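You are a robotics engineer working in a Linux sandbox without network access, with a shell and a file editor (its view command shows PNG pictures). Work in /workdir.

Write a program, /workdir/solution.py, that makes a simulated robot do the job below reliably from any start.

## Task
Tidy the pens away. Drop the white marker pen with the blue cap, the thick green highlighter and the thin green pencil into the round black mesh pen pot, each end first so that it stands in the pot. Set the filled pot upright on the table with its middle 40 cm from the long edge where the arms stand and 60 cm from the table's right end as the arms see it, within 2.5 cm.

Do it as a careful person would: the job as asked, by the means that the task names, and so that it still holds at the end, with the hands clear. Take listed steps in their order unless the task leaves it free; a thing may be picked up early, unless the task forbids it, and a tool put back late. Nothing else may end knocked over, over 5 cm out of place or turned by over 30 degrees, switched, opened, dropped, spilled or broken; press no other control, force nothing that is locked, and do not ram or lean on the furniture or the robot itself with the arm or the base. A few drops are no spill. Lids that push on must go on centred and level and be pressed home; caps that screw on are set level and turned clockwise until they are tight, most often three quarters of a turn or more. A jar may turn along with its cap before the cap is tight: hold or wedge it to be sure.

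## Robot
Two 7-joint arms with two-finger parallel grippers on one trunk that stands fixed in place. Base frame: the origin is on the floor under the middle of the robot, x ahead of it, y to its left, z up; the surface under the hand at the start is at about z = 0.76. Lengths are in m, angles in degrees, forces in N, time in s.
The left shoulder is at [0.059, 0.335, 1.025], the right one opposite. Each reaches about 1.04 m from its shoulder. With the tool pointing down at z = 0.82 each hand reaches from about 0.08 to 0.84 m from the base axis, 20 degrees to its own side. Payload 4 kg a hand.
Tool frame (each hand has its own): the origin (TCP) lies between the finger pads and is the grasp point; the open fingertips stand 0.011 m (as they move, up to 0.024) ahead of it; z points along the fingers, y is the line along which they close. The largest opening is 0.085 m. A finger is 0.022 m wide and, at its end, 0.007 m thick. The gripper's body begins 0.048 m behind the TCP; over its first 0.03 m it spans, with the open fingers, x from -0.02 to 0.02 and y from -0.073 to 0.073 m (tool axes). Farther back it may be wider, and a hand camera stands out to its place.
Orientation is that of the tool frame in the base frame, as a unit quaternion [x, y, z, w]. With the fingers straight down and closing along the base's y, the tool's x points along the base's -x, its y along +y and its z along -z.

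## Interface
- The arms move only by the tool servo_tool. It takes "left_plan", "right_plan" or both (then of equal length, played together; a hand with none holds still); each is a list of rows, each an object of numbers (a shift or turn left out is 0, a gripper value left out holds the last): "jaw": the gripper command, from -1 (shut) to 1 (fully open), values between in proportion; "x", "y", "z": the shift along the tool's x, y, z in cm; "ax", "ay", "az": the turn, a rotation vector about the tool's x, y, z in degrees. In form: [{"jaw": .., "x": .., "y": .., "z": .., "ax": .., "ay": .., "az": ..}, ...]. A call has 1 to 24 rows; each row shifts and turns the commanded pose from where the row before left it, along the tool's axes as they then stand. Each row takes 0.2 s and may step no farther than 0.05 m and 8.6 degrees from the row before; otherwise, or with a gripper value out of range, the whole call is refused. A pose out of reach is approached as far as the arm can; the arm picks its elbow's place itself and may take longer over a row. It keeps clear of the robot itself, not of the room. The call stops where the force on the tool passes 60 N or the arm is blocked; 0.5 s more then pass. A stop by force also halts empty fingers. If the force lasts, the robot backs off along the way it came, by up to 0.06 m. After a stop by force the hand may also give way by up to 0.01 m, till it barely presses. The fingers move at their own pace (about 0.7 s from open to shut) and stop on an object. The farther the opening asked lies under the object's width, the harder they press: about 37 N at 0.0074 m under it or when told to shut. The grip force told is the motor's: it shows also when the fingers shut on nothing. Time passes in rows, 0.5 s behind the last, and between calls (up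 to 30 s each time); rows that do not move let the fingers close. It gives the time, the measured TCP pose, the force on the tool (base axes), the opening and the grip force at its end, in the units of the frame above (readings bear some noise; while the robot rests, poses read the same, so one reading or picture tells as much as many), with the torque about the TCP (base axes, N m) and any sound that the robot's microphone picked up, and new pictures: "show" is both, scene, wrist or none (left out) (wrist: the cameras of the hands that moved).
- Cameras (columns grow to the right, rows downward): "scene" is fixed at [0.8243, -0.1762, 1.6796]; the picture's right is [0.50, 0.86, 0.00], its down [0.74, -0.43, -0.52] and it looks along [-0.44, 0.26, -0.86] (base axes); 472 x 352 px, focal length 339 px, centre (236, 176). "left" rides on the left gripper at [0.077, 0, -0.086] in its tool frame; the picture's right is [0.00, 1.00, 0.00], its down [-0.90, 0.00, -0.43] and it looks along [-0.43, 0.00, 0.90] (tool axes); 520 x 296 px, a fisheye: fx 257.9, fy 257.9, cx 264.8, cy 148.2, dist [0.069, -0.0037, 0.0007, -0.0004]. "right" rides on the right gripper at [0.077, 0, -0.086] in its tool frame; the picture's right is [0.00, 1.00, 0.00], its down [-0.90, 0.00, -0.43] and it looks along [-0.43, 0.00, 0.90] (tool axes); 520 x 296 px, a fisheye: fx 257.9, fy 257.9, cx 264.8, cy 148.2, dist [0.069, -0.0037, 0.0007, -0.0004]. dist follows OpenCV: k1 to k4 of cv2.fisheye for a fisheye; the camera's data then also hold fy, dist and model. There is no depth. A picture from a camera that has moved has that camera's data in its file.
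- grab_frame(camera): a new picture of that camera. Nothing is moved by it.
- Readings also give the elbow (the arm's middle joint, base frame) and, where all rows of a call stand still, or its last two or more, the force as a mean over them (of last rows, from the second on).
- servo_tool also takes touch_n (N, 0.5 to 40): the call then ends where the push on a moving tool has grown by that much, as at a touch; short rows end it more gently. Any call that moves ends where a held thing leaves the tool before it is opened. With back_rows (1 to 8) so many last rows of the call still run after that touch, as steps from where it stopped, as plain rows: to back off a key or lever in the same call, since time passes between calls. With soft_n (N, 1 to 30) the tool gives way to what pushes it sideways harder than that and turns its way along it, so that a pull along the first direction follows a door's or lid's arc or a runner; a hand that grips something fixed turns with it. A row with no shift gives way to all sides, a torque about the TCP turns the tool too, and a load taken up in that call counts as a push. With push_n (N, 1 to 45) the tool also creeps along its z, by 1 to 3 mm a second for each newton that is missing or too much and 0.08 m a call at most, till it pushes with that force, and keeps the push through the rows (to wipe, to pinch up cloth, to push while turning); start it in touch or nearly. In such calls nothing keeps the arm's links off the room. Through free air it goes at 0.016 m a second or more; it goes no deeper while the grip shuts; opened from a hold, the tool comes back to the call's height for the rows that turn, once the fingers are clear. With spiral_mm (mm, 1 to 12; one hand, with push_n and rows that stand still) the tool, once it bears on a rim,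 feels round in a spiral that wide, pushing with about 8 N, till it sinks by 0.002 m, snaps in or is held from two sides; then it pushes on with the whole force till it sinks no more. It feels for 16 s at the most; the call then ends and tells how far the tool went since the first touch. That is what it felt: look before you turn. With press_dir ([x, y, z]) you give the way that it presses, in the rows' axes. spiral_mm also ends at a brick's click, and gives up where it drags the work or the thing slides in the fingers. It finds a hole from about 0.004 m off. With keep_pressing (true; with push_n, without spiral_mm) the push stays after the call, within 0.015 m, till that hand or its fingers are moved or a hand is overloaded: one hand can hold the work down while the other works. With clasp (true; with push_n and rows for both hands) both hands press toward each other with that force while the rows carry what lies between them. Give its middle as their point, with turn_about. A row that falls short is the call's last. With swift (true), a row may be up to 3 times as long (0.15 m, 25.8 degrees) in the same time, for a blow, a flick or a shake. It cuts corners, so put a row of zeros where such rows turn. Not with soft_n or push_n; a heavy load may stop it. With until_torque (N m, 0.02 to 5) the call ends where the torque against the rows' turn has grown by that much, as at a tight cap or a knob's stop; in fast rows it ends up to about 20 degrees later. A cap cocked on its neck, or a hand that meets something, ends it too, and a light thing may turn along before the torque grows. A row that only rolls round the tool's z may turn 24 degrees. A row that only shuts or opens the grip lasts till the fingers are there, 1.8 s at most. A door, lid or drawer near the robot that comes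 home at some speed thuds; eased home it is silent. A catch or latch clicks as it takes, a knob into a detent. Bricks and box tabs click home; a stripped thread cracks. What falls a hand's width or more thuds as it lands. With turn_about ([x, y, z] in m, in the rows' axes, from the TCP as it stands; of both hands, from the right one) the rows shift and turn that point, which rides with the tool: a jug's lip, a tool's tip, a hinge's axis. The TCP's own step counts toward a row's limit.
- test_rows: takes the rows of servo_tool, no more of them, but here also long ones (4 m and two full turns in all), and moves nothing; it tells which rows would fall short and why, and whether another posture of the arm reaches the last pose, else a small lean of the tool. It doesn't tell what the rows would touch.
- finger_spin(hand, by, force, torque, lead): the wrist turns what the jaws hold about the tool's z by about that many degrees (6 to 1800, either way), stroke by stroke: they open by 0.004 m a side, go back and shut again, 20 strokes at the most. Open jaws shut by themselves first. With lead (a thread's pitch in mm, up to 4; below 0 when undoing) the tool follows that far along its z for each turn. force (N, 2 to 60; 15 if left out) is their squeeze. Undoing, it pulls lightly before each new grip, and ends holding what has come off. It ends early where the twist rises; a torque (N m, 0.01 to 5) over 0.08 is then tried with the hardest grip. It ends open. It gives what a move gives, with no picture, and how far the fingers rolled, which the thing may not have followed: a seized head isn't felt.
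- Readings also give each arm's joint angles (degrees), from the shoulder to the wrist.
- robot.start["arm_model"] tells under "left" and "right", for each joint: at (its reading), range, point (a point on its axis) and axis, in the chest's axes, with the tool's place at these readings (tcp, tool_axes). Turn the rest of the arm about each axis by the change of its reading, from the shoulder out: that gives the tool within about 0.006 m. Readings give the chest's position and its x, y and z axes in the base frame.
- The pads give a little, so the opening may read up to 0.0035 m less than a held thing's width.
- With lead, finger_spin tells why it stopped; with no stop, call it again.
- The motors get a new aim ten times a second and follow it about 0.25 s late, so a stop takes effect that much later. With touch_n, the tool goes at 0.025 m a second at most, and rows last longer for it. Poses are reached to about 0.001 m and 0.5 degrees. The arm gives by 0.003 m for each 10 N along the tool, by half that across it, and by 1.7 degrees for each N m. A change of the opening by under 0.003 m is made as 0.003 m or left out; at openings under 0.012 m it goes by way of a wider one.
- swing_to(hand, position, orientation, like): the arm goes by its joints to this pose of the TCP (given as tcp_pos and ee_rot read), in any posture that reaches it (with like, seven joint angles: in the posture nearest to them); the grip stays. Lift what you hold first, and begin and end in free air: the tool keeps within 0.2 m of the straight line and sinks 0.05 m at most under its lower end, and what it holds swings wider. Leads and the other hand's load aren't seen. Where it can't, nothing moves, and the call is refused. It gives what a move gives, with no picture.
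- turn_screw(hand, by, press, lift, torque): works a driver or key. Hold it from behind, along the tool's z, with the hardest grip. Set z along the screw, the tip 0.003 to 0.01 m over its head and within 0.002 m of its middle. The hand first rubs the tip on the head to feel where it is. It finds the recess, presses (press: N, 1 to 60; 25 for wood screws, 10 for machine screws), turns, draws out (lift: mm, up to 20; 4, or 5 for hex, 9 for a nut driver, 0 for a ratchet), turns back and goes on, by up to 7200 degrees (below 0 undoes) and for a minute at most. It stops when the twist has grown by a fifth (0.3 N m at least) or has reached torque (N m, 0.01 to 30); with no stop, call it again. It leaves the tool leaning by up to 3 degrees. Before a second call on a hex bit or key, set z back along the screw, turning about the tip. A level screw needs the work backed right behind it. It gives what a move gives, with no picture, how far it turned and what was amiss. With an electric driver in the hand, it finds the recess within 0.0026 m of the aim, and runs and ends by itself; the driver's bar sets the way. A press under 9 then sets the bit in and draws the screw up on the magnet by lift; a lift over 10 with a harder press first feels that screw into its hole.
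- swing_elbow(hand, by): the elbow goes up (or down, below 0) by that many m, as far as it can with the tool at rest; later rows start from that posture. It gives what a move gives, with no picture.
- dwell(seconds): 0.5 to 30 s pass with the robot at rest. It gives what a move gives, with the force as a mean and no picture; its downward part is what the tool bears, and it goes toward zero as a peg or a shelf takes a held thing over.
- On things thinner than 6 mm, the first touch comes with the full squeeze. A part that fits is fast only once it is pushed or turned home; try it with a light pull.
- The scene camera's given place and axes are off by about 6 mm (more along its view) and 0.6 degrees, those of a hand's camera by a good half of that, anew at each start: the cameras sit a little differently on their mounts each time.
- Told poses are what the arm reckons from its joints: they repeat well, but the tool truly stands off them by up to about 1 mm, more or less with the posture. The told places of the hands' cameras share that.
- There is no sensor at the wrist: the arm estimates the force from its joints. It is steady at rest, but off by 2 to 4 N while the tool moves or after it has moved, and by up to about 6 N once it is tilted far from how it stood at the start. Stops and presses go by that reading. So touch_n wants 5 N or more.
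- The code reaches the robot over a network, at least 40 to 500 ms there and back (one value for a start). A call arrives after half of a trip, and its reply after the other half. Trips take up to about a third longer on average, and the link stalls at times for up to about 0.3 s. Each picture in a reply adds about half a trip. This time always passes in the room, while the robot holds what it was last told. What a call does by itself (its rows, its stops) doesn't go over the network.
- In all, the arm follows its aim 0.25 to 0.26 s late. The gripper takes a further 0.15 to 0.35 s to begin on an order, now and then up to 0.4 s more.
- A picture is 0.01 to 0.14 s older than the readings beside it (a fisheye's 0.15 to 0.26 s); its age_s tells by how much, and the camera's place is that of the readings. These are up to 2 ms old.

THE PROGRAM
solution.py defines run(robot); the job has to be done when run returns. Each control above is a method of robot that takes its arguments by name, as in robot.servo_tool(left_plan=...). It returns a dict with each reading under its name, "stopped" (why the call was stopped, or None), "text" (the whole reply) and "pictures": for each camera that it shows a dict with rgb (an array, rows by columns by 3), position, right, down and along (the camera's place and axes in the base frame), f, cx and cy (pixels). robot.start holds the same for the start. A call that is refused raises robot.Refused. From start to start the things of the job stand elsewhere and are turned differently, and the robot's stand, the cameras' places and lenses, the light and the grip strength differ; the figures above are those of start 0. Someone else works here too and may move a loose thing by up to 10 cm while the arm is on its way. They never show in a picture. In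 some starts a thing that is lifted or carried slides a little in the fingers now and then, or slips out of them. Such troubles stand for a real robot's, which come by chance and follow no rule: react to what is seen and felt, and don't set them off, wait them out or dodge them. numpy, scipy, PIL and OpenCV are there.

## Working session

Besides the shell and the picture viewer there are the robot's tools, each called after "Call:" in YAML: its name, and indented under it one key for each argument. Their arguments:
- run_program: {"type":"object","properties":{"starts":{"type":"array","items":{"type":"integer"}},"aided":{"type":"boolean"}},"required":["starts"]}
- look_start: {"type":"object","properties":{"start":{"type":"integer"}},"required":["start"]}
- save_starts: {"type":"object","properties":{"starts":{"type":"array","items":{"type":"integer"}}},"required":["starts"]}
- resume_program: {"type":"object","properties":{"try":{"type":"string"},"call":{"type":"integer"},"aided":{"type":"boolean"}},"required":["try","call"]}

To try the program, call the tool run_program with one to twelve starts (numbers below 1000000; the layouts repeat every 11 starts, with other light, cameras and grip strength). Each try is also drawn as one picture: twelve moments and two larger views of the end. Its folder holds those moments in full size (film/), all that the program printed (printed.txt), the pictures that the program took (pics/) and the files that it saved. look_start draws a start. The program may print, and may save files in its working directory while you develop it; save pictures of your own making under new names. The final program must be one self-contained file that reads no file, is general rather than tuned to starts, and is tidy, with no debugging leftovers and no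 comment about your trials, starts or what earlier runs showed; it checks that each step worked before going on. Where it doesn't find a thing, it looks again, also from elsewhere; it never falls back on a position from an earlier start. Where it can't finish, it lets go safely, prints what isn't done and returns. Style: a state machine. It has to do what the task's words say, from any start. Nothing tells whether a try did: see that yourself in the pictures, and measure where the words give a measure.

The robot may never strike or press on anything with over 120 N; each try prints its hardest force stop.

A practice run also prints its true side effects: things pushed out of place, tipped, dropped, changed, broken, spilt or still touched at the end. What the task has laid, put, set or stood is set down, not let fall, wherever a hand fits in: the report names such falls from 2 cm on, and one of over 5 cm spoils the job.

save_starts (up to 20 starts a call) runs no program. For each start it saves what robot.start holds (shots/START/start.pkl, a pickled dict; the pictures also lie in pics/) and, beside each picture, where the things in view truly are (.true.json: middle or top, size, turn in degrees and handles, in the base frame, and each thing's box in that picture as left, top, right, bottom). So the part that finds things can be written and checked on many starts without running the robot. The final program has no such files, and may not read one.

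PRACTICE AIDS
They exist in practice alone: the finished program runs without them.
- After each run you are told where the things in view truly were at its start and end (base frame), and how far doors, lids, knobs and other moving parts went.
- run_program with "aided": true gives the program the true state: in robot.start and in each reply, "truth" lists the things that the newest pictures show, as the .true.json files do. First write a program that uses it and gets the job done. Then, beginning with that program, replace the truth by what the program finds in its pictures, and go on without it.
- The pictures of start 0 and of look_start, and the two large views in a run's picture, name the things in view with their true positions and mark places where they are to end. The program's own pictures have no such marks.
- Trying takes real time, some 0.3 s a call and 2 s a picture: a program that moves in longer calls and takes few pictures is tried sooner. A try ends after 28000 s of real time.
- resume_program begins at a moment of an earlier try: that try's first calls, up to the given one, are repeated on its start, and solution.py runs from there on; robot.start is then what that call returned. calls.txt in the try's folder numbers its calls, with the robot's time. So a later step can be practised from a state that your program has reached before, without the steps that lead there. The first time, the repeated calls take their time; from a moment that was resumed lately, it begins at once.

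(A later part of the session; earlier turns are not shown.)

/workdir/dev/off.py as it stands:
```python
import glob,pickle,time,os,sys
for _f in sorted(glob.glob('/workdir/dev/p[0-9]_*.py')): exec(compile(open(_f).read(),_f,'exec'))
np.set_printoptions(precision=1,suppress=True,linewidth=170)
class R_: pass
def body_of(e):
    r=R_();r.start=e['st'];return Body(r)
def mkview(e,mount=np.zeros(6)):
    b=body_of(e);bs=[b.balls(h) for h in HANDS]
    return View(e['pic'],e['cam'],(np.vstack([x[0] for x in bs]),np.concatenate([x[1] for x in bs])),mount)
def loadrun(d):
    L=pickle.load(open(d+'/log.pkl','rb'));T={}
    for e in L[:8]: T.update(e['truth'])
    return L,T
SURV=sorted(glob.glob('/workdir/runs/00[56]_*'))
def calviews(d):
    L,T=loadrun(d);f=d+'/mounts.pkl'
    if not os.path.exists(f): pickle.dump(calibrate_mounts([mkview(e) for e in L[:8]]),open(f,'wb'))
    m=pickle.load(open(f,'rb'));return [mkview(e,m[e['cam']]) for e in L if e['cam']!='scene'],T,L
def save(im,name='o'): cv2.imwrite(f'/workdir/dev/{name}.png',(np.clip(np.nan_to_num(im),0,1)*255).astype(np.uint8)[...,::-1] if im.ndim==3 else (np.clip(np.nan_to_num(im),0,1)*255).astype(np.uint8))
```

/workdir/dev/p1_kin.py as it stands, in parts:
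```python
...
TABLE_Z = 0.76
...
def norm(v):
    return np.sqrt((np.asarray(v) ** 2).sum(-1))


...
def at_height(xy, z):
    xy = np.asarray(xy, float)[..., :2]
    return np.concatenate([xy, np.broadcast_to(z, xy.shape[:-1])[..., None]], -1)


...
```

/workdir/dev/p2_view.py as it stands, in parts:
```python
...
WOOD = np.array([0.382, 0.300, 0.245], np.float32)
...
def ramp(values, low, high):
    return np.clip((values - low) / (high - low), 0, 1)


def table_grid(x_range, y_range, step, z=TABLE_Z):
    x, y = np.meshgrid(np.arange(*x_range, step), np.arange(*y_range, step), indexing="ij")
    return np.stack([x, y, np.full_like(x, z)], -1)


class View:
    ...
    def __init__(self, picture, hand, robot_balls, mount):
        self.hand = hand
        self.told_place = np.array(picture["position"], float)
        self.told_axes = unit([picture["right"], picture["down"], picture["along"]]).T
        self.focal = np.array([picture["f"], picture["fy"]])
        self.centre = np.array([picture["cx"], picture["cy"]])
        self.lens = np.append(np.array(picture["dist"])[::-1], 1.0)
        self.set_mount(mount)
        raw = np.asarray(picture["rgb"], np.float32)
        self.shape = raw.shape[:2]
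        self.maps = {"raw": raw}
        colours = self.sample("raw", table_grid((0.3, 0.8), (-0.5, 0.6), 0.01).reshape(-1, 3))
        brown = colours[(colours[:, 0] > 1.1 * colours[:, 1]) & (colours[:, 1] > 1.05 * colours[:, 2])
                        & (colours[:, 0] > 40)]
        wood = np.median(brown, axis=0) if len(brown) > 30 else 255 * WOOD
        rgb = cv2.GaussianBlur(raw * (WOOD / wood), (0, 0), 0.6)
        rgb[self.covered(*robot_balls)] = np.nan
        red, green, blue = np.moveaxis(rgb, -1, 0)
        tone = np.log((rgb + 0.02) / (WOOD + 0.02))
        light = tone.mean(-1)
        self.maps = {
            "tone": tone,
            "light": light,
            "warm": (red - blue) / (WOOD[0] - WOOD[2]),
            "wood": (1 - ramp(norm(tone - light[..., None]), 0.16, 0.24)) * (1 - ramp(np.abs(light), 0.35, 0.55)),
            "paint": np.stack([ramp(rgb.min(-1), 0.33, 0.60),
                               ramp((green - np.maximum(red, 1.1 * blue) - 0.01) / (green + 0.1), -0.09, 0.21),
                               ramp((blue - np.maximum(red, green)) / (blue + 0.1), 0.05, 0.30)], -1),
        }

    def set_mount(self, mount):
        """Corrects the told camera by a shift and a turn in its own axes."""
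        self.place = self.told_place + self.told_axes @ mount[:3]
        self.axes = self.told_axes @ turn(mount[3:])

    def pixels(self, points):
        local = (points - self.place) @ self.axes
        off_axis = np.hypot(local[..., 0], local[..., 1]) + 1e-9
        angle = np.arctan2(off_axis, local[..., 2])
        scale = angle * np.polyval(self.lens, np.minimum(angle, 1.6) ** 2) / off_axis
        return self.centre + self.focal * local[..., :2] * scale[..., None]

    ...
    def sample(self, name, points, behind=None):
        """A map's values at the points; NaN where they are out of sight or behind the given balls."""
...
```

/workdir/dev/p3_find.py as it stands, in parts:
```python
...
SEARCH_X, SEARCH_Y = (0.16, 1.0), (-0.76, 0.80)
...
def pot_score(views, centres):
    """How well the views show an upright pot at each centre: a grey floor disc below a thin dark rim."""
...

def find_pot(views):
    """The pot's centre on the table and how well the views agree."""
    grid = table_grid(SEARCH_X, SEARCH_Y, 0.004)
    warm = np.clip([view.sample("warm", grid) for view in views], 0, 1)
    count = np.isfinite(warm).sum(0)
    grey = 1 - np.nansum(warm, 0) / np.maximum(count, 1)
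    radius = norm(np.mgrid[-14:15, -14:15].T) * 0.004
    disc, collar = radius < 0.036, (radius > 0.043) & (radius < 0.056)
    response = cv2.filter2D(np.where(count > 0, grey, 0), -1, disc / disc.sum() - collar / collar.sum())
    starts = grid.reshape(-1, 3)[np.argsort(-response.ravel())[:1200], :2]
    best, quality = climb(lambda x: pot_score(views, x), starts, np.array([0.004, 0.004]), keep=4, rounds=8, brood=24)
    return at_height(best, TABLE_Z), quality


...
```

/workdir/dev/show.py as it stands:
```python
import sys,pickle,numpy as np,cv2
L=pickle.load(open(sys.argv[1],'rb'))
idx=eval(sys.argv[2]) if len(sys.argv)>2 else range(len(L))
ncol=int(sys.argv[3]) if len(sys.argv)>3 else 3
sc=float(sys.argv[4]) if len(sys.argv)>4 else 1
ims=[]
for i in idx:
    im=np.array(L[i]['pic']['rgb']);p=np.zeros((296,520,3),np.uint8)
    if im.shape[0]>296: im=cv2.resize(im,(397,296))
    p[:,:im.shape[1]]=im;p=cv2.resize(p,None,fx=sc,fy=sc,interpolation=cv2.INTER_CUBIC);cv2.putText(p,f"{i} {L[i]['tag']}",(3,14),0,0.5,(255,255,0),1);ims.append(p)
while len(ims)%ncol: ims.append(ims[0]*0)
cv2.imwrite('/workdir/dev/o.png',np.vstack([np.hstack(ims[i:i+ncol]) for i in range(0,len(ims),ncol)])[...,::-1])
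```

Call:
run_program:
  starts: [1,2,3]
  aided: true

```text
start 1: the program ran to its end; ended at 698 s after 306 calls; force stops 0; side effects: none; picture: runs/009_start1/film.png
truly, at the start (base frame, m): marker pen middle [0.314, -0.04, 0.769], turned -78.0 degrees; pen pot middle [0.418, -0.165, 0.809], turned -27.0 degrees; highlighter middle [0.434, -0.05, 0.768], turned 43.0 degrees; pencil middle [0.472, 0.311, 0.764], turned -87.0 degrees; craft table top [0.645, 0.2, 0.76], turned -90.0 degrees; ink roller middle [0.567, -0.27, 0.767], turned -90.0 degrees; eraser middle [0.32, -0.31, 0.766], turned -90.0 degrees; rubber roller middle [0.635, -0.27, 0.776], turned to 1.8 degrees (shut 0.0, open 360.0); craft heat tool middle [0.596, -0.385, 0.785], turned -90.0 degrees; heat tool switch middle [0.655, -0.386, 0.815], turned to -12.0 degrees (shut -12.0, open 12.0)
truly, at the end (base frame, m): marker pen middle [0.629, -0.085, 0.828], turned -161.0 degrees; pen pot middle [0.621, -0.098, 0.809], turned -24.0 degrees; highlighter middle [0.643, -0.102, 0.825], turned 31.0 degrees; pencil middle [0.636, -0.11, 0.837], turned -8.0 degrees; craft table top [0.645, 0.2, 0.76], turned -90.0 degrees; embosser lever middle [0.567, -0.59, 0.875], turned to -0.0 degrees (shut 0.0, open 33.0); eraser middle [0.32, -0.31, 0.766], turned -90.0 degrees; craft heat tool middle [0.596, -0.385, 0.785], turned -90.0 degrees; embosser die middle [0.61, -0.59, 0.783], slid to -0.0 (shut 0.0, open 0.008); seal embosser middle [0.587, -0.59, 0.803], turned -90.0 degrees; heat tool switch middle [0.655, -0.386, 0.815], turned to -12.0 degrees (shut -12.0, open 12.0); blue ink pad middle [0.595, 0.308, 0.768], turned -59.0 degrees; ink roller middle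 [0.567, -0.27, 0.767], turned -90.0 degrees
truly, parts that move: rubber roller turns from 0 (shut) to 360 (open) degrees: 1.8 at the start, 1.8 to 1.8 on the way, 1.8 at the end; heat tool switch turns from -12 (shut) to 12 (open) degrees: -12 at the start, -12 to -12 on the way, -12 at the end; embosser lever turns from 0 (shut) to 33 (open) degrees: -0 at the start, -0 to -0 on the way, -0 at the end; embosser die slides from 0 (shut) to 8 (open) mm: -0 at the start, -0 to -0 on the way, -0 at the end
65 == reach_for_pen pencil
   options r0:3.1 l2:3.6 l10:3.7
571 == grasp_pen pencil
   lying pencil 0.89 [0.474 0.312 0.764] ax [ 0.07 -1.    0.  ] err [2 1 0]
   lying pencil 0.89 [0.474 0.315 0.764] ax [ 0.06 -1.    0.  ] err [2 4 0]
   lying pencil 0.88 [0.474 0.316 0.764] ax [ 0.07 -1.    0.  ] err [2 5 0]
   down [0.9 0.2 0.1]
   grip 0.0076 [-0.5, 1.9, 2.7]
585 == carry_pen pencil
   held pencil 0.78 [0.471 0.355 0.897] ax [ 0.07 -0.92  0.38] err [ -2  45 -26]
591 == aim_pen pencil
   held pencil 0.50 [ 0.395 -0.167  1.021] ax [ 0.06 -0.38  0.92] err [ -2  21 -43]
   pot 0.64 [ 0.418 -0.165] err [0.3 0.4]
599 == insert_pen pencil
   held pencil 0.50 [ 0.404 -0.191  0.984] ax [-0.04 -0.04  1.  ] err [  1   4 -26]
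   pot 0.53 [ 0.417 -0.164] err [-0.6  0.5]
   slip [ 1.9 -3.7 21.4]
603 == aim_pen pencil
   held pencil 0.69 [ 0.402 -0.195  1.059] ax [-0.01 -0.1   1.  ] err [ 2  3 -2]
   pot 0.53 [ 0.418 -0.165] err [-0.4 -0.3]
608 == insert_pen pencil
   held pencil 0.72 [ 0.405 -0.191  0.962] ax [-0.02 -0.04  1.  ] err [ 2  2 -2]
   pot 0.61 [ 0.419 -0.164] err [1.1 1.3]
   slip [-1.6 -3.3 -0.1]
   inserted False [ 0.4  0.5 -1. ]
620 == inspect_pot pencil
   pot 0.58 [ 0.419 -0.164] err [1.  1.1]
   pot 0.52 [ 0.419 -0.163] err [0.9 1.7]
   standing marker 0.70 [ 0.425 -0.143  0.83 ] ax [-0.21 -0.16 -0.97] err [0 2 0]
   standing highlighter 0.85 [ 0.436 -0.184  0.833] ax [-0.07  0.16 -0.98] err [ 3 -2  8]
   standing pencil 0.85 [ 0.405 -0.191  0.851] ax [-0.07 -0.14  0.99] err [1 3 1]
627 == choose_step pencil
640 == reach_for_pot 
   rim right 344 0.4 0.4 0.93
646 == grasp_pot 
   pot 0.57 [ 0.418 -0.163] err [0.  1.9]
   pot 0.54 [ 0.418 -0.165] err [-0.5 -0.1]
   grip 0.0044 [2.2, -1.4, 1.0]
657 == carry_pot 
   pot 0.43 [ 0.417 -0.168] err [ 0.5 -1. ]
   [stopped 666.2] stopped in row 4 (right hand): the force on the tool changed by as much as was asked; the commanded pose now lies on the row's line, as far along as the tool got
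   set 12.6 [-1.9, -1.0, 2.4]
   pot 0.44 [ 0.622 -0.098] err [1.2 0.1]
671 == inspect_pot 
   pot 0.63 [ 0.62  -0.096] err [-1.2  1.9]
   pot 0.61 [ 0.62  -0.096] err [-1.2  2. ]
   standing marker 0.80 [ 0.626 -0.082  0.826] ax [-0.41 -0.12 -0.9 ] err [-3  3 -2]
   standing highlighter 0.79 [ 0.63  -0.103  0.83 ] ax [0.42 0.04 0.91] err [-13  -1   5]
   standing pencil 0.40 [ 0.65  -0.084  0.848] ax [-0.17 -0.2  -0.96] err [14 26 11]
686 == choose_step 
Done: the three pens stand in the pot, and the pot is on its spot.

start 2: the program ran to its end; ended at 1349 s after 555 calls; force stops 0; side effects: none; picture: runs/009_start2/film.png
truly, at the start (base frame, m): marker pen middle [0.359, -0.177, 0.769], turned 32.0 degrees; pen pot middle [0.638, -0.094, 0.809], turned -106.0 degrees; highlighter middle [0.747, -0.069, 0.768], turned 81.0 degrees; pencil middle [0.346, 0.226, 0.764], turned 96.0 degrees; craft table top [0.695, 0.15, 0.76], turned -90.0 degrees; white card with a blue corner middle [0.639, 0.127, 0.761], its own corners [[0.57, 0.181, 0.76], [0.569, 0.073, 0.76], [0.709, 0.072, 0.76], [0.709, 0.18, 0.76]], 100% lying open; eraser middle [0.37, -0.36, 0.766], turned -90.0 degrees; blending tool for blue ink middle [0.653, 0.044, 0.773], turned -84.0 degrees; blue foam pad middle [0.692, 0.049, 0.779], turned -84.0 degrees; blue ink pad middle [0.645, 0.258, 0.768], turned -59.0 degrees; ink roller middle [0.617, -0.32, 0.767], turned -90.0 degrees; rubber roller middle [0.685, -0.32, 0.776], turned to 1.8 degrees (shut 0.0, open 360.0)
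truly, at the end (base frame, m): marker pen middle [0.637, -0.117, 0.832], turned -90.0 degrees; pen pot middle [0.638, -0.094, 0.809], turned -106.0 degrees; highlighter middle [0.658, -0.087, 0.825], turned -49.0 degrees; pencil middle [0.346, 0.226, 0.764], turned 96.0 degrees; craft table top [0.695, 0.15, 0.76], turned -90.0 degrees; embosser lever middle [0.618, -0.64, 0.875], turned to -0.0 degrees (shut 0.0, open 33.0); eraser middle [0.37, -0.36, 0.766], turned -90.0 degrees; blank white card middle [0.625, 0.475, 0.761], its own corners [[0.552, 0.525, 0.76], [0.558, 0.417, 0.76], [0.698, 0.425, 0.76], [0.692, 0.533, 0.76]], 100% lying open; craft heat tool middle [0.646, -0.435, 0.785], turned -90.0 degrees; heat tool switch middle [0.705, -0.436, 0.815], turned to -12.0 degrees (shut -12.0, open 12.0); ink roller middle [0.617, -0.32, 0.767], turned -90.0 degrees; cream card middle [0.62, 0.615, 0.761], its own corners [[0.552, 0.671, 0.76], [0.548, 0.563, 0.76], [0.688, 0.559, 0.76], [0.692, 0.667, 0.76]], 100% lying open; embosser die middle [0.66, -0.64, 0.783], slid to -0.0 (shut 0.0, open 0.008); seal embosser middle [0.637, -0.64, 0.803], turned -90.0 degrees
truly, parts that move: rubber roller turns from 0 (shut) to 360 (open) degrees: 1.8 at the start, 1.8 to 1.8 on the way, 1.8 at the end; embosser lever turns from 0 (shut) to 33 (open) degrees: -0 at the start, -0 to -0 on the way, -0 at the end; heat tool switch turns from -12 (shut) to 12 (open) degrees: -12 at the start, -12 to -12 on the way, -12 at the end; embosser die slides from 0 (shut) to 8 (open) mm: -0 at the start, -0 to -0 on the way, -0 at the end
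 [ 0.635 -0.115  0.831] ax [ 0.05 -0.18  0.98] err [-2  2 -1]
   standing highlighter 0.77 [ 0.661 -0.087  0.826] ax [ 0.1  -0.06 -0.99] err [3 0 1]
1084 == choose_step pencil
1104 == reach_for_pen pencil
   options r8:3.5 l2:5.3 l10:4.0
1110 == grasp_pen pencil
   lying pencil 0.91 [0.347 0.227 0.764] ax [-0.11  0.99  0.  ] err [1 1 0]
grasp_pen: the pot has moved
1110 == recover pencil
1113 == survey pencil
   pot 0.49 [ 0.639 -0.094] err [ 1.1 -0.1]
   lying marker 0.29 [0.78  0.293 0.769] ax [-0.93 -0.36  0.  ] err [143 410 -63]
   lying highlighter 0.48 [0.347 0.219 0.768] ax [-0.17  0.98  0.  ] err [-311  306  -56]
   lying pencil 0.88 [0.346 0.228 0.764] ax [-0.11  0.99  0.  ] err [0 2 0]
1161 == inspect_pot pencil
   pot 0.66 [ 0.638 -0.093] err [-0.4  1.3]
   pot 0.59 [ 0.637 -0.093] err [-0.9  1.1]
   standing marker 0.79 [ 0.635 -0.115  0.831] ax [ 0.05 -0.17  0.98] err [-2  2 -1]
   standing highlighter 0.77 [ 0.66  -0.087  0.829] ax [ 0.13 -0.04 -0.99] err [2 0 4]
1176 == choose_step pencil
1196 == reach_for_pen pencil
   options r8:3.4 l2:5.3 l10:4.1
1202 == grasp_pen pencil
   lying pencil 0.90 [0.347 0.226 0.764] ax [-0.11  0.99  0.  ] err [1 0 0]
grasp_pen: the pot has moved
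1202 == recover pencil
1205 == survey pencil
   pot 0.55 [ 0.639 -0.094] err [0.9 0.1]
   lying marker 0.29 [0.777 0.299 0.769] ax [-0.88 -0.48  0.  ] err [140 416 -63]
   lying highlighter 0.48 [0.347 0.226 0.768] ax [ 0.03 -1.    0.  ] err [-311  313  -56]
   lying pencil 0.90 [0.346 0.228 0.764] ax [-0.1   0.99  0.  ] err [0 2 0]
1254 == inspect_pot pencil
   pot 0.65 [ 0.637 -0.093] err [-0.5  0.7]
   pot 0.61 [ 0.637 -0.094] err [-1.1  0.4]
   standing marker 0.79 [ 0.635 -0.116  0.831] ax [ 0.05 -0.17  0.98] err [-2  1 -1]
   standing highlighter 0.77 [ 0.659 -0.087  0.829] ax [ 0.13 -0.04 -0.99] err [1 0 4]
1269 == choose_step pencil
1288 == reach_for_pen pencil
   options r8:3.4 l2:5.3 l10:4.1
1294 == grasp_pen pencil
   lying pencil 0.90 [0.346 0.227 0.764] ax [-0.11  0.99  0.  ] err [0 1 0]
grasp_pen: the pot has moved
1294 == recover pencil
1297 == survey pencil
   pot 0.59 [ 0.639 -0.093] err [0.5 0.6]
   lying marker 0.29 [0.713 0.265 0.769] ax [0.89 0.45 0.  ] err [ 76 382 -63]
   lying highlighter 0.49 [0.348 0.217 0.768] ax [-0.18  0.98  0.  ] err [-310  304  -56]
   lying pencil 0.88 [0.346 0.227 0.764] ax [-0.11  0.99  0.  ] err [0 1 0]
1346 == give_up pencil
Not done: the pencil was not seen standing in the pot.
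Not done: the pot is not on its spot.

start 3: the program ran to its end; ended at 1238 s after 548 calls; force stops 0; side effects: none; picture: runs/009_start3/film.png
truly, at the start (base frame, m): marker pen middle [0.297, -0.133, 0.769], turned 145.0 degrees; pen pot middle [0.426, -0.301, 0.809], turned 111.0 degrees; highlighter middle [0.661, -0.131, 0.768], turned 31.0 degrees; pencil middle [0.305, 0.289, 0.764], turned 91.0 degrees; craft table top [0.645, 0.2, 0.76], turned -90.0 degrees; embosser lever middle [0.568, -0.59, 0.875], turned to -0.0 degrees (shut 0.0, open 33.0); heat tool switch middle [0.655, -0.386, 0.815], turned to -12.0 degrees (shut -12.0, open 12.0); craft heat tool middle [0.596, -0.385, 0.785], turned -90.0 degrees; ink roller middle [0.567, -0.27, 0.767], turned -90.0 degrees; rubber roller middle [0.635, -0.27, 0.776], turned to 1.8 degrees (shut 0.0, open 360.0); embosser die middle [0.61, -0.59, 0.783], slid to -0.0 (shut 0.0, open 0.008); seal embosser middle [0.587, -0.59, 0.803], turned -90.0 degrees; eraser middle [0.32, -0.31, 0.766], turned -90.0 degrees
truly, at the end (base frame, m): marker pen middle [0.419, -0.288, 0.832], turned 54.0 degrees; pen pot middle [0.426, -0.301, 0.809], turned 111.0 degrees; highlighter middle [0.446, -0.311, 0.825], turned 143.0 degrees; pencil middle [0.305, 0.289, 0.764], turned 91.0 degrees; embosser lever middle [0.568, -0.59, 0.875], turned to -0.0 degrees (shut 0.0, open 33.0); eraser middle [0.32, -0.31, 0.766], turned -90.0 degrees; craft heat tool middle [0.596, -0.385, 0.785], turned -90.0 degrees; embosser die middle [0.61, -0.59, 0.783], slid to -0.0 (shut 0.0, open 0.008); seal embosser middle [0.587, -0.59, 0.803], turned -90.0 degrees; heat tool switch middle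 [0.655, -0.386, 0.815], turned to -12.0 degrees (shut -12.0, open 12.0); ink roller middle [0.567, -0.27, 0.767], turned -90.0 degrees
truly, parts that move: embosser lever turns from 0 (shut) to 33 (open) degrees: -0 at the start, -0 to -0 on the way, -0 at the end; heat tool switch turns from -12 (shut) to 12 (open) degrees: -12 at the start, -12 to -12 on the way, -12 at the end; rubber roller turns from 0 (shut) to 360 (open) degrees: 1.8 at the start, 1.8 to 1.8 on the way, 1.8 at the end; embosser die slides from 0 (shut) to 8 (open) mm: -0 at the start, -0 to -0 on the way, -0 at the end
.306 0.29  0.764] ax [-0.03  1.    0.  ] err [1 1 0]
grasp_pen: the pot has moved
983 == recover pencil
985 == survey pencil
   pot 0.41 [ 0.427 -0.301] err [ 1.  -0.3]
   lying marker 0.28 [0.729 0.345 0.769] ax [-0.93 -0.36  0.  ] err [310 633 -63]
   lying highlighter 0.48 [0.308 0.28  0.768] ax [0.04 1.   0.  ] err [-138  591  -56]
   lying pencil 0.84 [0.305 0.289 0.764] ax [-0.03  1.    0.  ] err [0 0 0]
1030 == inspect_pot pencil
   pot 0.65 [ 0.425 -0.3  ] err [-0.5  1.3]
   pot 0.57 [ 0.426 -0.3  ] err [-0.2  1.2]
   standing marker 0.62 [ 0.418 -0.286  0.832] ax [-0.03 -0.03 -1.  ] err [-1  2  0]
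   standing highlighter 0.80 [ 0.442 -0.312  0.825] ax [-0.12  0.09 -0.99] err [-4 -1  0]
1046 == choose_step pencil
1063 == reach_for_pen pencil
   options r8:4.0 l2:5.7 l12:6.3
1069 == grasp_pen pencil
   lying pencil 0.91 [0.306 0.291 0.764] ax [-0.03  1.    0.  ] err [1 2 0]
grasp_pen: the pot has moved
1069 == recover pencil
1072 == survey pencil
   pot 0.54 [ 0.427 -0.301] err [0.9 0. ]
   lying marker 0.29 [0.73  0.342 0.769] ax [-0.95 -0.3   0.  ] err [311 630 -63]
   lying highlighter 0.49 [0.307 0.28  0.768] ax [0.04 1.   0.  ] err [-139  591  -56]
   lying pencil 0.85 [0.305 0.29  0.764] ax [-0.03  1.    0.  ] err [0 1 0]
1117 == inspect_pot pencil
   pot 0.61 [ 0.426 -0.299] err [0.  2.2]
   pot 0.55 [ 0.426 -0.3  ] err [0.  0.9]
   standing marker 0.61 [ 0.418 -0.286  0.832] ax [-0.03 -0.03 -1.  ] err [-1  2  0]
   standing highlighter 0.78 [ 0.442 -0.312  0.825] ax [-0.14  0.07 -0.99] err [-4 -1  0]
1132 == choose_step pencil
1150 == reach_for_pen pencil
   options r8:4.0 l2:5.8 l12:6.3
1156 == grasp_pen pencil
   lying pencil 0.91 [0.306 0.29  0.764] ax [-0.03  1.    0.  ] err [1 1 0]
grasp_pen: the pot has moved
1156 == recover pencil
1158 == survey pencil
   pot 0.56 [ 0.426 -0.301] err [-0.4  0.4]
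   lying marker 0.27 [0.728 0.35  0.769] ax [-0.88 -0.47  0.  ] err [309 638 -63]
   lying highlighter 0.48 [0.307 0.279 0.768] ax [0.04 1.   0.  ] err [-139  590  -56]
   lying pencil 0.87 [0.305 0.289 0.764] ax [-0.03  1.    0.  ] err [0 0 0]
1203 == inspect_pot pencil
   pot 0.66 [ 0.425 -0.3  ] err [-1.   1.2]
   pot 0.57 [ 0.426 -0.3  ] err [-0.1  0.9]
   standing marker 0.61 [ 0.418 -0.286  0.832] ax [-0.02 -0.04 -1.  ] err [-1  2  0]
   standing highlighter 0.78 [ 0.442 -0.313  0.825] ax [-0.14  0.07 -0.99] err [-4 -2  0]
1219 == give_up pencil
Not done: the pencil was not seen standing in the pot.
Not done: the pot is not on its spot.
```

```bash
cd /workdir/dev; head -c 7500 ../runs/009_start1/printed.txt | grep -v "standing\|lying\|== choose\|== recover\|== survey\|   pot" | head -70; grep -h "grip\|down\|slip\|inserted\|held" ../runs/009_start[23]/printed.txt | head -40
```

```text
   goal [ 0.622 -0.1  ]
52 == reach_for_pen marker
   options r6:4.9 r10:2.8 l6:5.1 l14:4.9
65 == grasp_pen marker
   down [ 0.5  0.1 -0.5]
   grip 0.0168 [0.5, -1.7, 3.0]
80 == carry_pen marker
   held marker 0.75 [ 0.317 -0.044  0.929] ax [ 0.22 -0.98  0.01] err [ 3 -3  0]
88 == aim_pen marker
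   held marker 0.76 [ 0.43  -0.199  0.959] ax [ 0.01  0.06 -1.  ] err [-1  1 -4]
   [stopped 95.7] stopped in row 6 (right hand): the held thing left the tool; the commanded pose is now the measured one
aim_pen: right hand: stopped in row 6 (right hand): the held thing left the tool; the commanded pose is now the measured one
157 == inspect_pot marker
192 == reach_for_pen highlighter
   options r6:6.7 l2:3.0
196 == grasp_pen highlighter
   down [ 0.3 -0.   0.5]
   grip 0.0168 [1.4, 0.6, 1.2]
212 == carry_pen highlighter
   held highlighter 0.89 [ 0.424 -0.062  0.918] ax [0.7  0.7  0.15] err [-10 -11  -9]
217 == aim_pen highlighter
   held highlighter 0.81 [ 0.439 -0.191  0.999] ax [ 0.17 -0.1   0.98] err [-1  2 -5]
227 == insert_pen highlighter
   held highlighter 0.81 [ 0.441 -0.189  0.936] ax [ 0.08 -0.08  0.99] err [ 0  1 -6]
   slip [ 1.1 -1.2  0. ]
   inserted False [-0.6  0.8  1.5]
239 == inspect_pot highlighter
264 == reach_for_pen pencil
   options r0:3.3 l2:3.7 l10:3.7
270 == grasp_pen pencil
grasp_pen: the pot has moved
333 == inspect_pot pencil
368 == reach_for_pen pencil
   options r0:3.2 l2:3.6 l10:3.7
374 == grasp_pen pencil
grasp_pen: the pot has moved
425 == inspect_pot pencil
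461 == reach_for_pen pencil
   options r0:3.1 l2:3.5 l10:3.6
467 == grasp_pen pencil
grasp_pen: the pot has moved
529 == inspect_pot pencil
565 == reach_for_pen pencil
   options r0:3.1 l2:3.6 l10:3.7
571 == grasp_pen pencil
   down [0.9 0.2 0.1]
   grip 0.0076 [-0.5, 1.9, 2.7]
585 == carry_pen pencil
   held pencil 0.78 [0.471 0.355 0.897] ax [ 0.07 -0.92  0.38] err [ -2  45 -26]
591 == aim_pen pencil
   held pencil 0.50 [ 0.395 -0.167  1.021] ax [ 0.06 -0.38  0.92] err [ -2  21 -43]
599 == insert_pen pencil
   held pencil 0.50 [ 0.404 -0.191  0.984] ax [-0.04 -0.04  1.  ] err [  1   4 -26]
   slip [ 1.9 -3.7 21.4]
603 == aim_pen pencil
   held pencil 0.69 [ 0.402 -0.195  1.059] ax [-0.01 -0.1   1.  ] err [ 2  3 -2]
608 == insert_pen pencil
   held pencil 0.72 [ 0.405 -0.191  0.962] ax [-0.02 -0.04  1.  ] err [ 2  2 -2]
   slip [-1.6 -3.3 -0.1]
   inserted False [ 0.4  0.5 -1. ]
620 == inspect_pot pencil
640 == reach_for_pot 
   rim right 344 0.4 0.4 0.93
646 == grasp_pot 
   grip
   down [-0.2  0.   0. ]
   grip 0.02 [-0.6, -1.0, 1.8]
   held marker 0.81 [ 0.356 -0.173  0.931] ax [ 0.86  0.51 -0.04] err [-1  1  1]
   held marker 0.79 [ 0.638 -0.128  0.957] ax [ 0.01 -0.11  0.99] err [ 0  2 -3]
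   held marker 0.75 [ 0.637 -0.125  0.943] ax [ 0.   -0.15  0.99] err [ 0  3 -2]
   slip [2.  1.  1.5]
   inserted False [ 1.  -0.1  0.1]
   down [0.2 0.7 0.1]
   grip 0.0156 [1.4, -3.4, 0.0]
   held highlighter 0.87 [ 0.748 -0.064  0.93 ] ax [0.15 0.99 0.05] err [1 5 2]
   held highlighter 0.84 [ 0.66  -0.086  0.995] ax [ 0.05 -0.06 -1.  ] err [ 1  0 -5]
   held highlighter 0.84 [ 0.66  -0.086  0.936] ax [-0.  0. -1.] err [ 0  1 -6]
   slip [ 0.4  0.3 -0.6]
   inserted False [ 0.1 -0.8  0.6]
   down [ 0.2 -0.2  0.1]
   grip 0.0168 [1.2, -0.5, 1.3]
   held marker 0.75 [ 0.293 -0.13   0.928] ax [-0.82  0.57  0.  ] err [-5  2 -1]
   held marker 0.75 [ 0.41  -0.269  0.962] ax [ 0.06 -0.09 -0.99] err [ 2  0 -1]
   held marker 0.74 [ 0.416 -0.271  0.937] ax [ 0.03 -0.09 -1.  ] err [ 1  0 -7]
   slip [-0.5  1.7 -5.9]
   inserted False [ 0.4  1.1 -1.2]
   down [ 0.3  0.4 -0. ]
   grip 0.0156 [-1.0, 1.2, 1.8]
   held highlighter 0.85 [ 0.662 -0.128  0.916] ax [ 0.83  0.53 -0.2 ] err [  1   2 -12]
   held highlighter 0.78 [ 0.414 -0.324  0.996] ax [-0.08 -0.21 -0.98] err [ 0  2 -4]
   held highlighter 0.75 [ 0.455 -0.308  0.938] ax [-0.15  0.03 -0.99] err [ 0  3 -2]
   slip [-2.7 -0.7  2.1]
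   inserted False [-0.1 -0.1  0.4]
```

```bash
cd /workdir/dev && cat > t4.py <<'EOF'
exec(open('off.py').read())
np.set_printoptions(precision=3)
for d in sys.argv[1:]:
    views,T,L=calviews(d);n=0
    for i,e in enumerate(L):
        if e['tag'].startswith('grasp_pen'):
            c,s=find_pot([views[i]])
            if norm(c[:2]-T['pen pot']['centre'][:2])>0.01 and s>0.3 and n<2: print(d[-7:],i,e['tag'],c,round(s,2),views[i].pixels(c));n+=1
    print([(i,e['tag']) for i,e in enumerate(L) if e['tag'][:3] in('car','aim','ins') and 'inspect' not in e['tag']])
EOF
python t4.py ../runs/009_start*
```

```text
_start1 34 grasp_pen r 270 [0.587 0.322 0.76 ] 0.34 [359.991 182.825]
_start1 35 grasp_pen r 275 [0.598 0.312 0.76 ] 0.32 [404.443 185.363]
[(11, 'carry_pen r 80'), (12, 'aim_pen r 88'), (13, 'aim_pen l 93'), (27, 'carry_pen l 212'), (28, 'aim_pen l 217'), (29, 'aim_pen r 224'), (30, 'insert_pen l 228'), (31, 'insert_pen r 228'), (74, 'carry_pen r 585'), (75, 'aim_pen r 591'), (76, 'aim_pen l 596'), (77, 'insert_pen r 600'), (78, 'insert_pen l 600'), (79, 'aim_pen r 603'), (80, 'aim_pen l 605'), (81, 'insert_pen r 609'), (82, 'insert_pen l 609'), (87, 'carry_pot r 657'), (88, 'carry_pot r 666')]
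_start2 36 grasp_pen r 279 [0.635 0.271 0.76 ] 0.39 [467.235 173.115]
_start2 47 grasp_pen r 371 [0.636 0.271 0.76 ] 0.39 [469.41  171.321]
[(11, 'carry_pen l 79'), (12, 'aim_pen l 89'), (13, 'aim_pen r 95'), (14, 'insert_pen l 98'), (15, 'insert_pen r 98'), (21, 'carry_pen r 152'), (22, 'aim_pen r 158'), (23, 'aim_pen l 162'), (24, 'insert_pen r 166'), (25, 'insert_pen l 166')]
_start3 28 grasp_pen r 201 [0.588 0.324 0.76 ] 0.39 [463.769 161.095]
_start3 39 grasp_pen r 287 [0.586 0.324 0.76 ] 0.39 [463.626 161.956]
[(11, 'carry_pen r 79'), (12, 'aim_pen r 88'), (13, 'aim_pen l 93'), (14, 'insert_pen r 96'), (15, 'insert_pen l 96'), (21, 'carry_pen r 144'), (22, 'aim_pen r 151'), (23, 'aim_pen l 158'), (24, 'insert_pen r 162'), (25, 'insert_pen l 162')]
```

```bash
cd /workdir/dev && python show.py ../runs/009_start1/log.pkl "[34,11,12,13,73,74,75,76,77,78,86,87,88,89,90]" 3 1
```

```text
(no output)
```

View /workdir/dev/o.png

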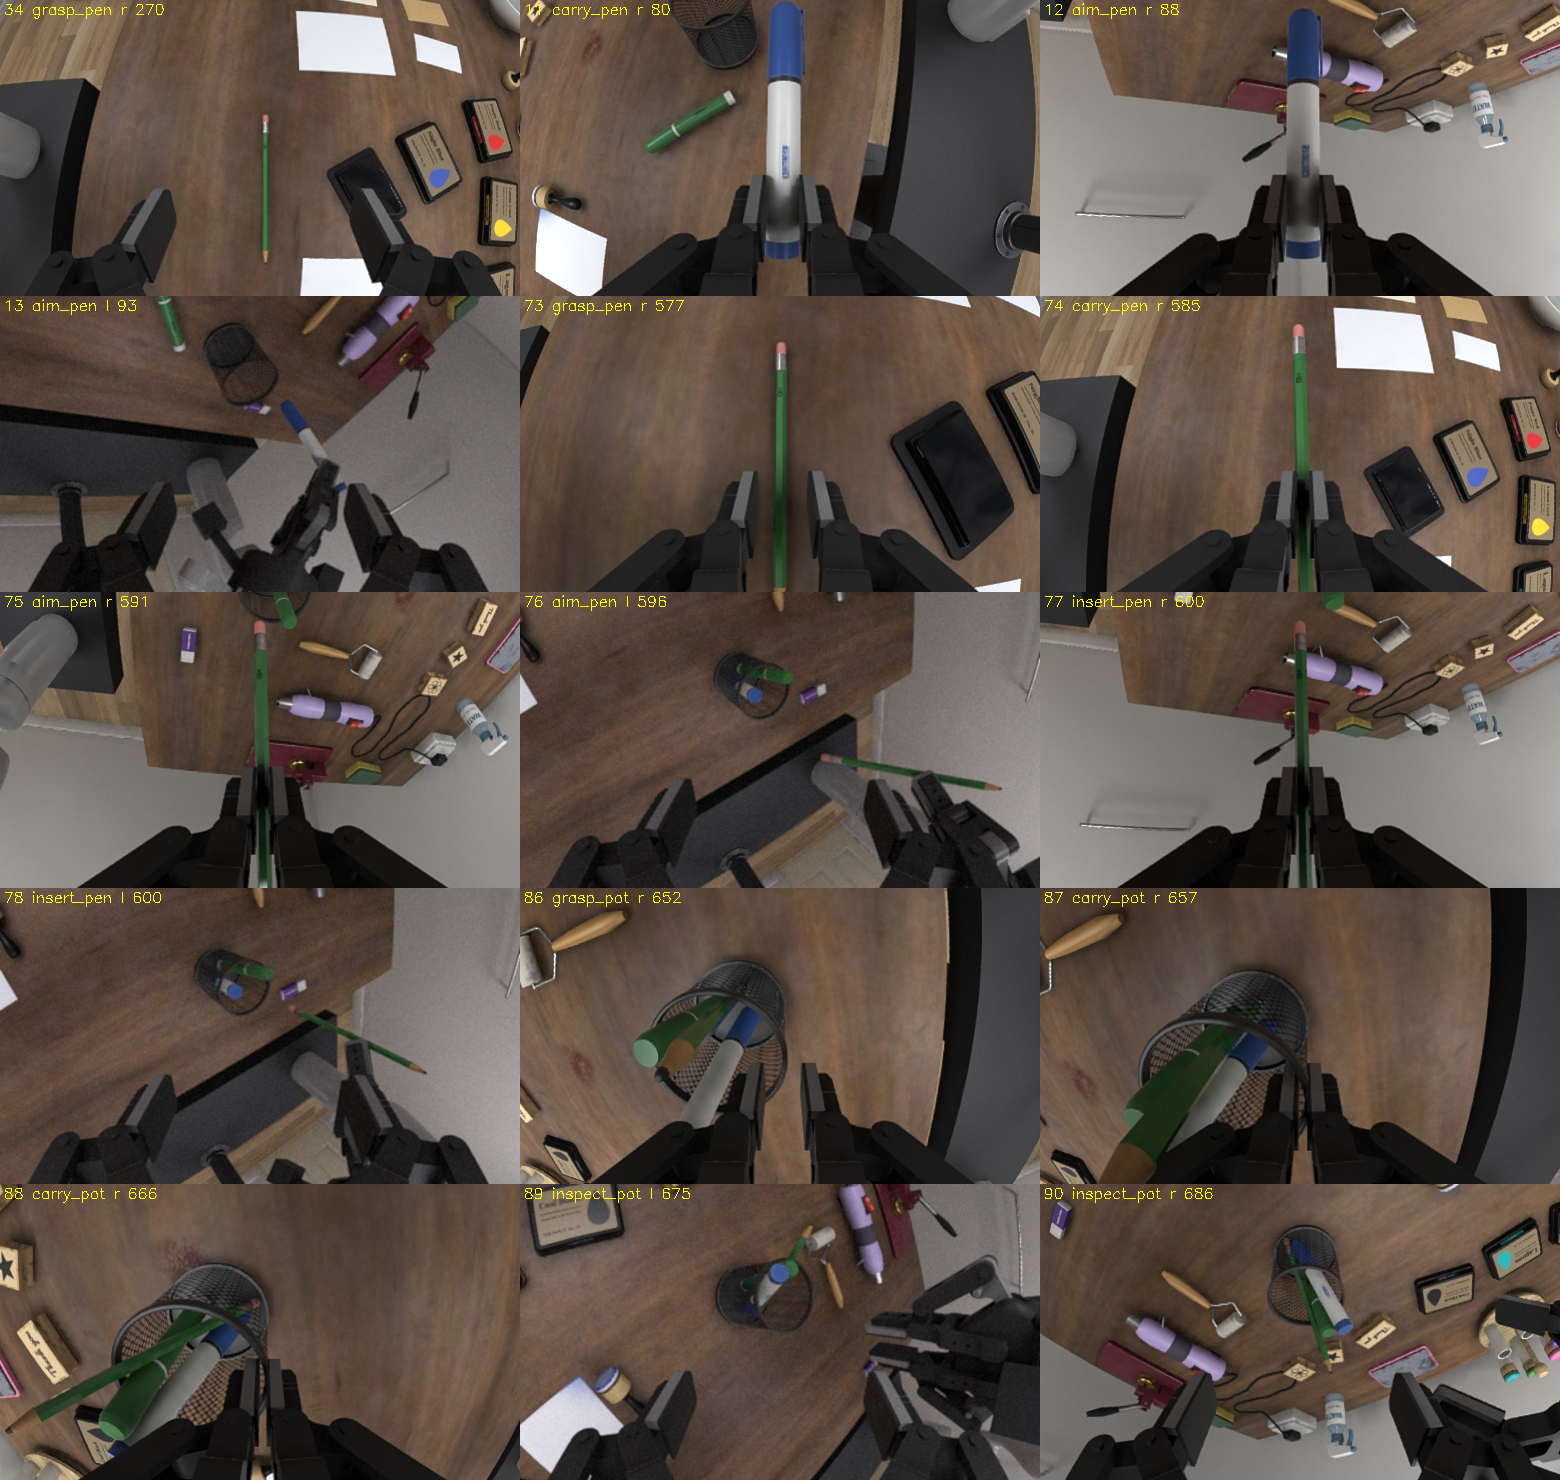

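```bash
cd /workdir/dev && python - <<'EOF'
p='/workdir/dev/p2_view.py';s=open(p).read()
a=s.index('        self.maps = {\n            "tone"');b=s.index('    def set_mount')
s=s[:a]+'''        paint = np.stack([ramp(rgb.min(-1), 0.33, 0.60),
                          ramp((green - np.maximum(red, 1.1 * blue) - 0.01) / (green + 0.1), -0.09, 0.21),
                          ramp((blue - np.maximum(red, green)) / (blue + 0.1), 0.05, 0.30)], -1)
        painted = cv2.dilate((paint.max(-1) > 0.4).astype(np.uint8), np.ones((3, 3))) > 0
        self.maps = {
            "tone": tone,
            "light": light,
            "paint": paint,
            "warm": np.where(painted, np.nan, (red - blue) / (WOOD[0] - WOOD[2])),
            "wood": (1 - ramp(norm(tone - light[..., None]), 0.16, 0.24)) * (1 - ramp(np.abs(light), 0.35, 0.55)),
        }

'''+s[b:]
open(p,'w').write(s)
p='/workdir/dev/p3_find.py';s=open(p).read()
s=s.replace('''def find_pot(views):
    """The pot's centre on the table and how well the views agree."""
    grid = table_grid(SEARCH_X, SEARCH_Y, 0.004)
    warm = np.clip([view.sample("warm", grid) for view in views], 0, 1)
''','''def find_pot(views, near=None):
    """The pot's centre, anywhere on the table or near a given place, and how well the views agree."""
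    if near is None:
        grid = table_grid(SEARCH_X, SEARCH_Y, 0.004)
    else:
        grid = at_height(near, 0.0) + table_grid((-0.14, 0.14), (-0.14, 0.14), 0.004)
    warm = np.clip([view.sample("warm", grid) for view in views], 0, 1)
''')
open(p,'w').write(s)
EOF
cat > t5.py <<'EOF'
exec(open('off.py').read())
np.set_printoptions(precision=1)
for d in sys.argv[1:]:
    views,T,L=calviews(d);out={}
    groups=[]
    for i,e in enumerate(L[:95]):
        k=e['tag'].split()[0]
        if groups and groups[-1][0]==k and k not in('grasp_pen','grasp_pot','carry_pot') and len(groups[-1][1])<8: groups[-1][1].append(i)
        else: groups.append((k,[i]))
    last=T['pen pot']['centre']
    for k,g in groups:
        for i in g:
            if 'pen pot' in L[i]['truth']: last=L[i]['truth']['pen pot']['centre']
        vs=[views[i] for i in g];true=at_height(last,TABLE_Z)
        c,s=find_pot(vs,None if k=='survey' else true+[0.03,-0.03,0])
        grid=table_grid(SEARCH_X,SEARCH_Y,0.004).reshape(-1,3) if k=='survey' else (true+table_grid((-.14,.14),(-.14,.14),0.002,0)).reshape(-1,3)
        grid=grid[norm(grid-true)>0.012]
        f=max(pot_score(vs,grid[j:j+4000,:2]).max() for j in range(0,len(grid),4000))
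        out.setdefault(k,[]).append('%.2f/%.2f/%.0f'%(s,f,1000*norm(c-true)))
    print(d)
    for k,v in out.items(): print('  ',k,' '.join(v))
EOF
python t5.py ../runs/008* ../runs/009_start1 > /tmp/a.txt & python t5.py ../runs/009_start[23] > /tmp/b.txt; wait; cat /tmp/a.txt /tmp/b.txt
```

```text
../runs/008_start0
   survey 0.68/0.25/0
   grasp_pen 0.74/0.20/1 0.76/0.22/1 0.02/0.00/202 0.00/0.00/202 0.63/0.25/0 0.22/0.15/4
   aim_pen 0.80/0.14/1 0.80/0.17/1 0.82/0.21/0
   insert_pen 0.73/0.16/1 0.82/0.17/1 0.80/0.20/1
   inspect_pot 0.66/0.17/1 0.90/0.18/1 0.82/0.17/1 0.81/0.14/1
   grasp_pot 0.73/0.19/1 0.70/0.17/1
   carry_pot 0.22/0.24/7
../runs/009_start1
   survey 0.67/0.24/2 0.65/0.24/0 0.75/0.23/1 0.72/0.24/0 0.69/0.24/1
   grasp_pen 0.48/0.18/1 0.28/0.21/7 0.10/0.15/73 0.87/0.24/2 0.42/0.23/3 0.31/0.22/7 0.00/0.00/202 0.00/0.00/202 0.00/0.00/202 0.00/0.00/202 0.00/0.00/202 0.00/0.00/202 0.00/0.00/202 0.00/0.00/202 0.00/0.00/202 0.00/0.00/202
   carry_pen 0.46/0.17/1 0.86/0.22/1 0.00/0.00/202
   aim_pen 0.80/0.12/2 0.83/0.14/1 0.94/0.17/2 0.72/0.13/0
   inspect_pot 0.76/0.14/0 0.82/0.13/1 0.88/0.14/2 0.87/0.15/1 0.89/0.14/1 0.94/0.16/1 0.93/0.18/2
   insert_pen 0.81/0.13/1 0.72/0.14/1 0.92/0.17/2
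   grasp_pot 0.78/0.20/2 0.54/0.22/0
   carry_pot 0.47/0.22/2 0.45/0.24/3
../runs/009_start2
   survey 0.70/0.22/1 0.77/0.24/1 0.65/0.23/1 0.75/0.25/1 0.77/0.23/1 0.65/0.22/1 0.73/0.23/1 0.78/0.25/1
   grasp_pen 0.07/0.07/132 0.05/0.10/182 0.03/0.03/203 0.85/0.20/2 0.75/0.23/4 0.52/0.19/5 0.00/0.00/202 0.00/0.00/202 0.00/0.00/202 0.00/0.00/202 0.00/0.00/202 0.00/0.00/202
   carry_pen 0.13/0.08/190 0.73/0.21/3
   aim_pen 0.77/0.15/2 0.85/0.23/3
   insert_pen 0.75/0.16/2 0.85/0.19/3
   inspect_pot 0.77/0.25/3 0.80/0.14/2 0.81/0.16/2 0.78/0.15/1 0.80/0.15/1 0.81/0.16/1 0.80/0.15/2
../runs/009_start3
   survey 0.61/0.24/0 0.67/0.24/1 0.77/0.27/1 0.77/0.24/1 0.66/0.26/1 0.74/0.28/0 0.77/0.26/0
   grasp_pen 0.13/0.10/6 0.04/0.13/112 0.03/0.09/131 0.20/0.17/5 0.07/0.05/209 0.02/0.03/172 0.00/0.00/202 0.00/0.00/202 0.00/0.00/202 0.00/0.00/202 0.00/0.00/202 0.00/0.00/202 0.00/0.00/202
   carry_pen 0.04/0.07/110 0.11/0.08/174
   aim_pen 0.62/0.13/1 0.78/0.14/1
   insert_pen 0.64/0.15/2 0.76/0.15/1
   inspect_pot 0.71/0.13/1 0.82/0.13/2 0.83/0.14/2 0.82/0.14/2 0.80/0.13/2 0.82/0.12/2 0.82/0.13/2 0.81/0.14/2
```

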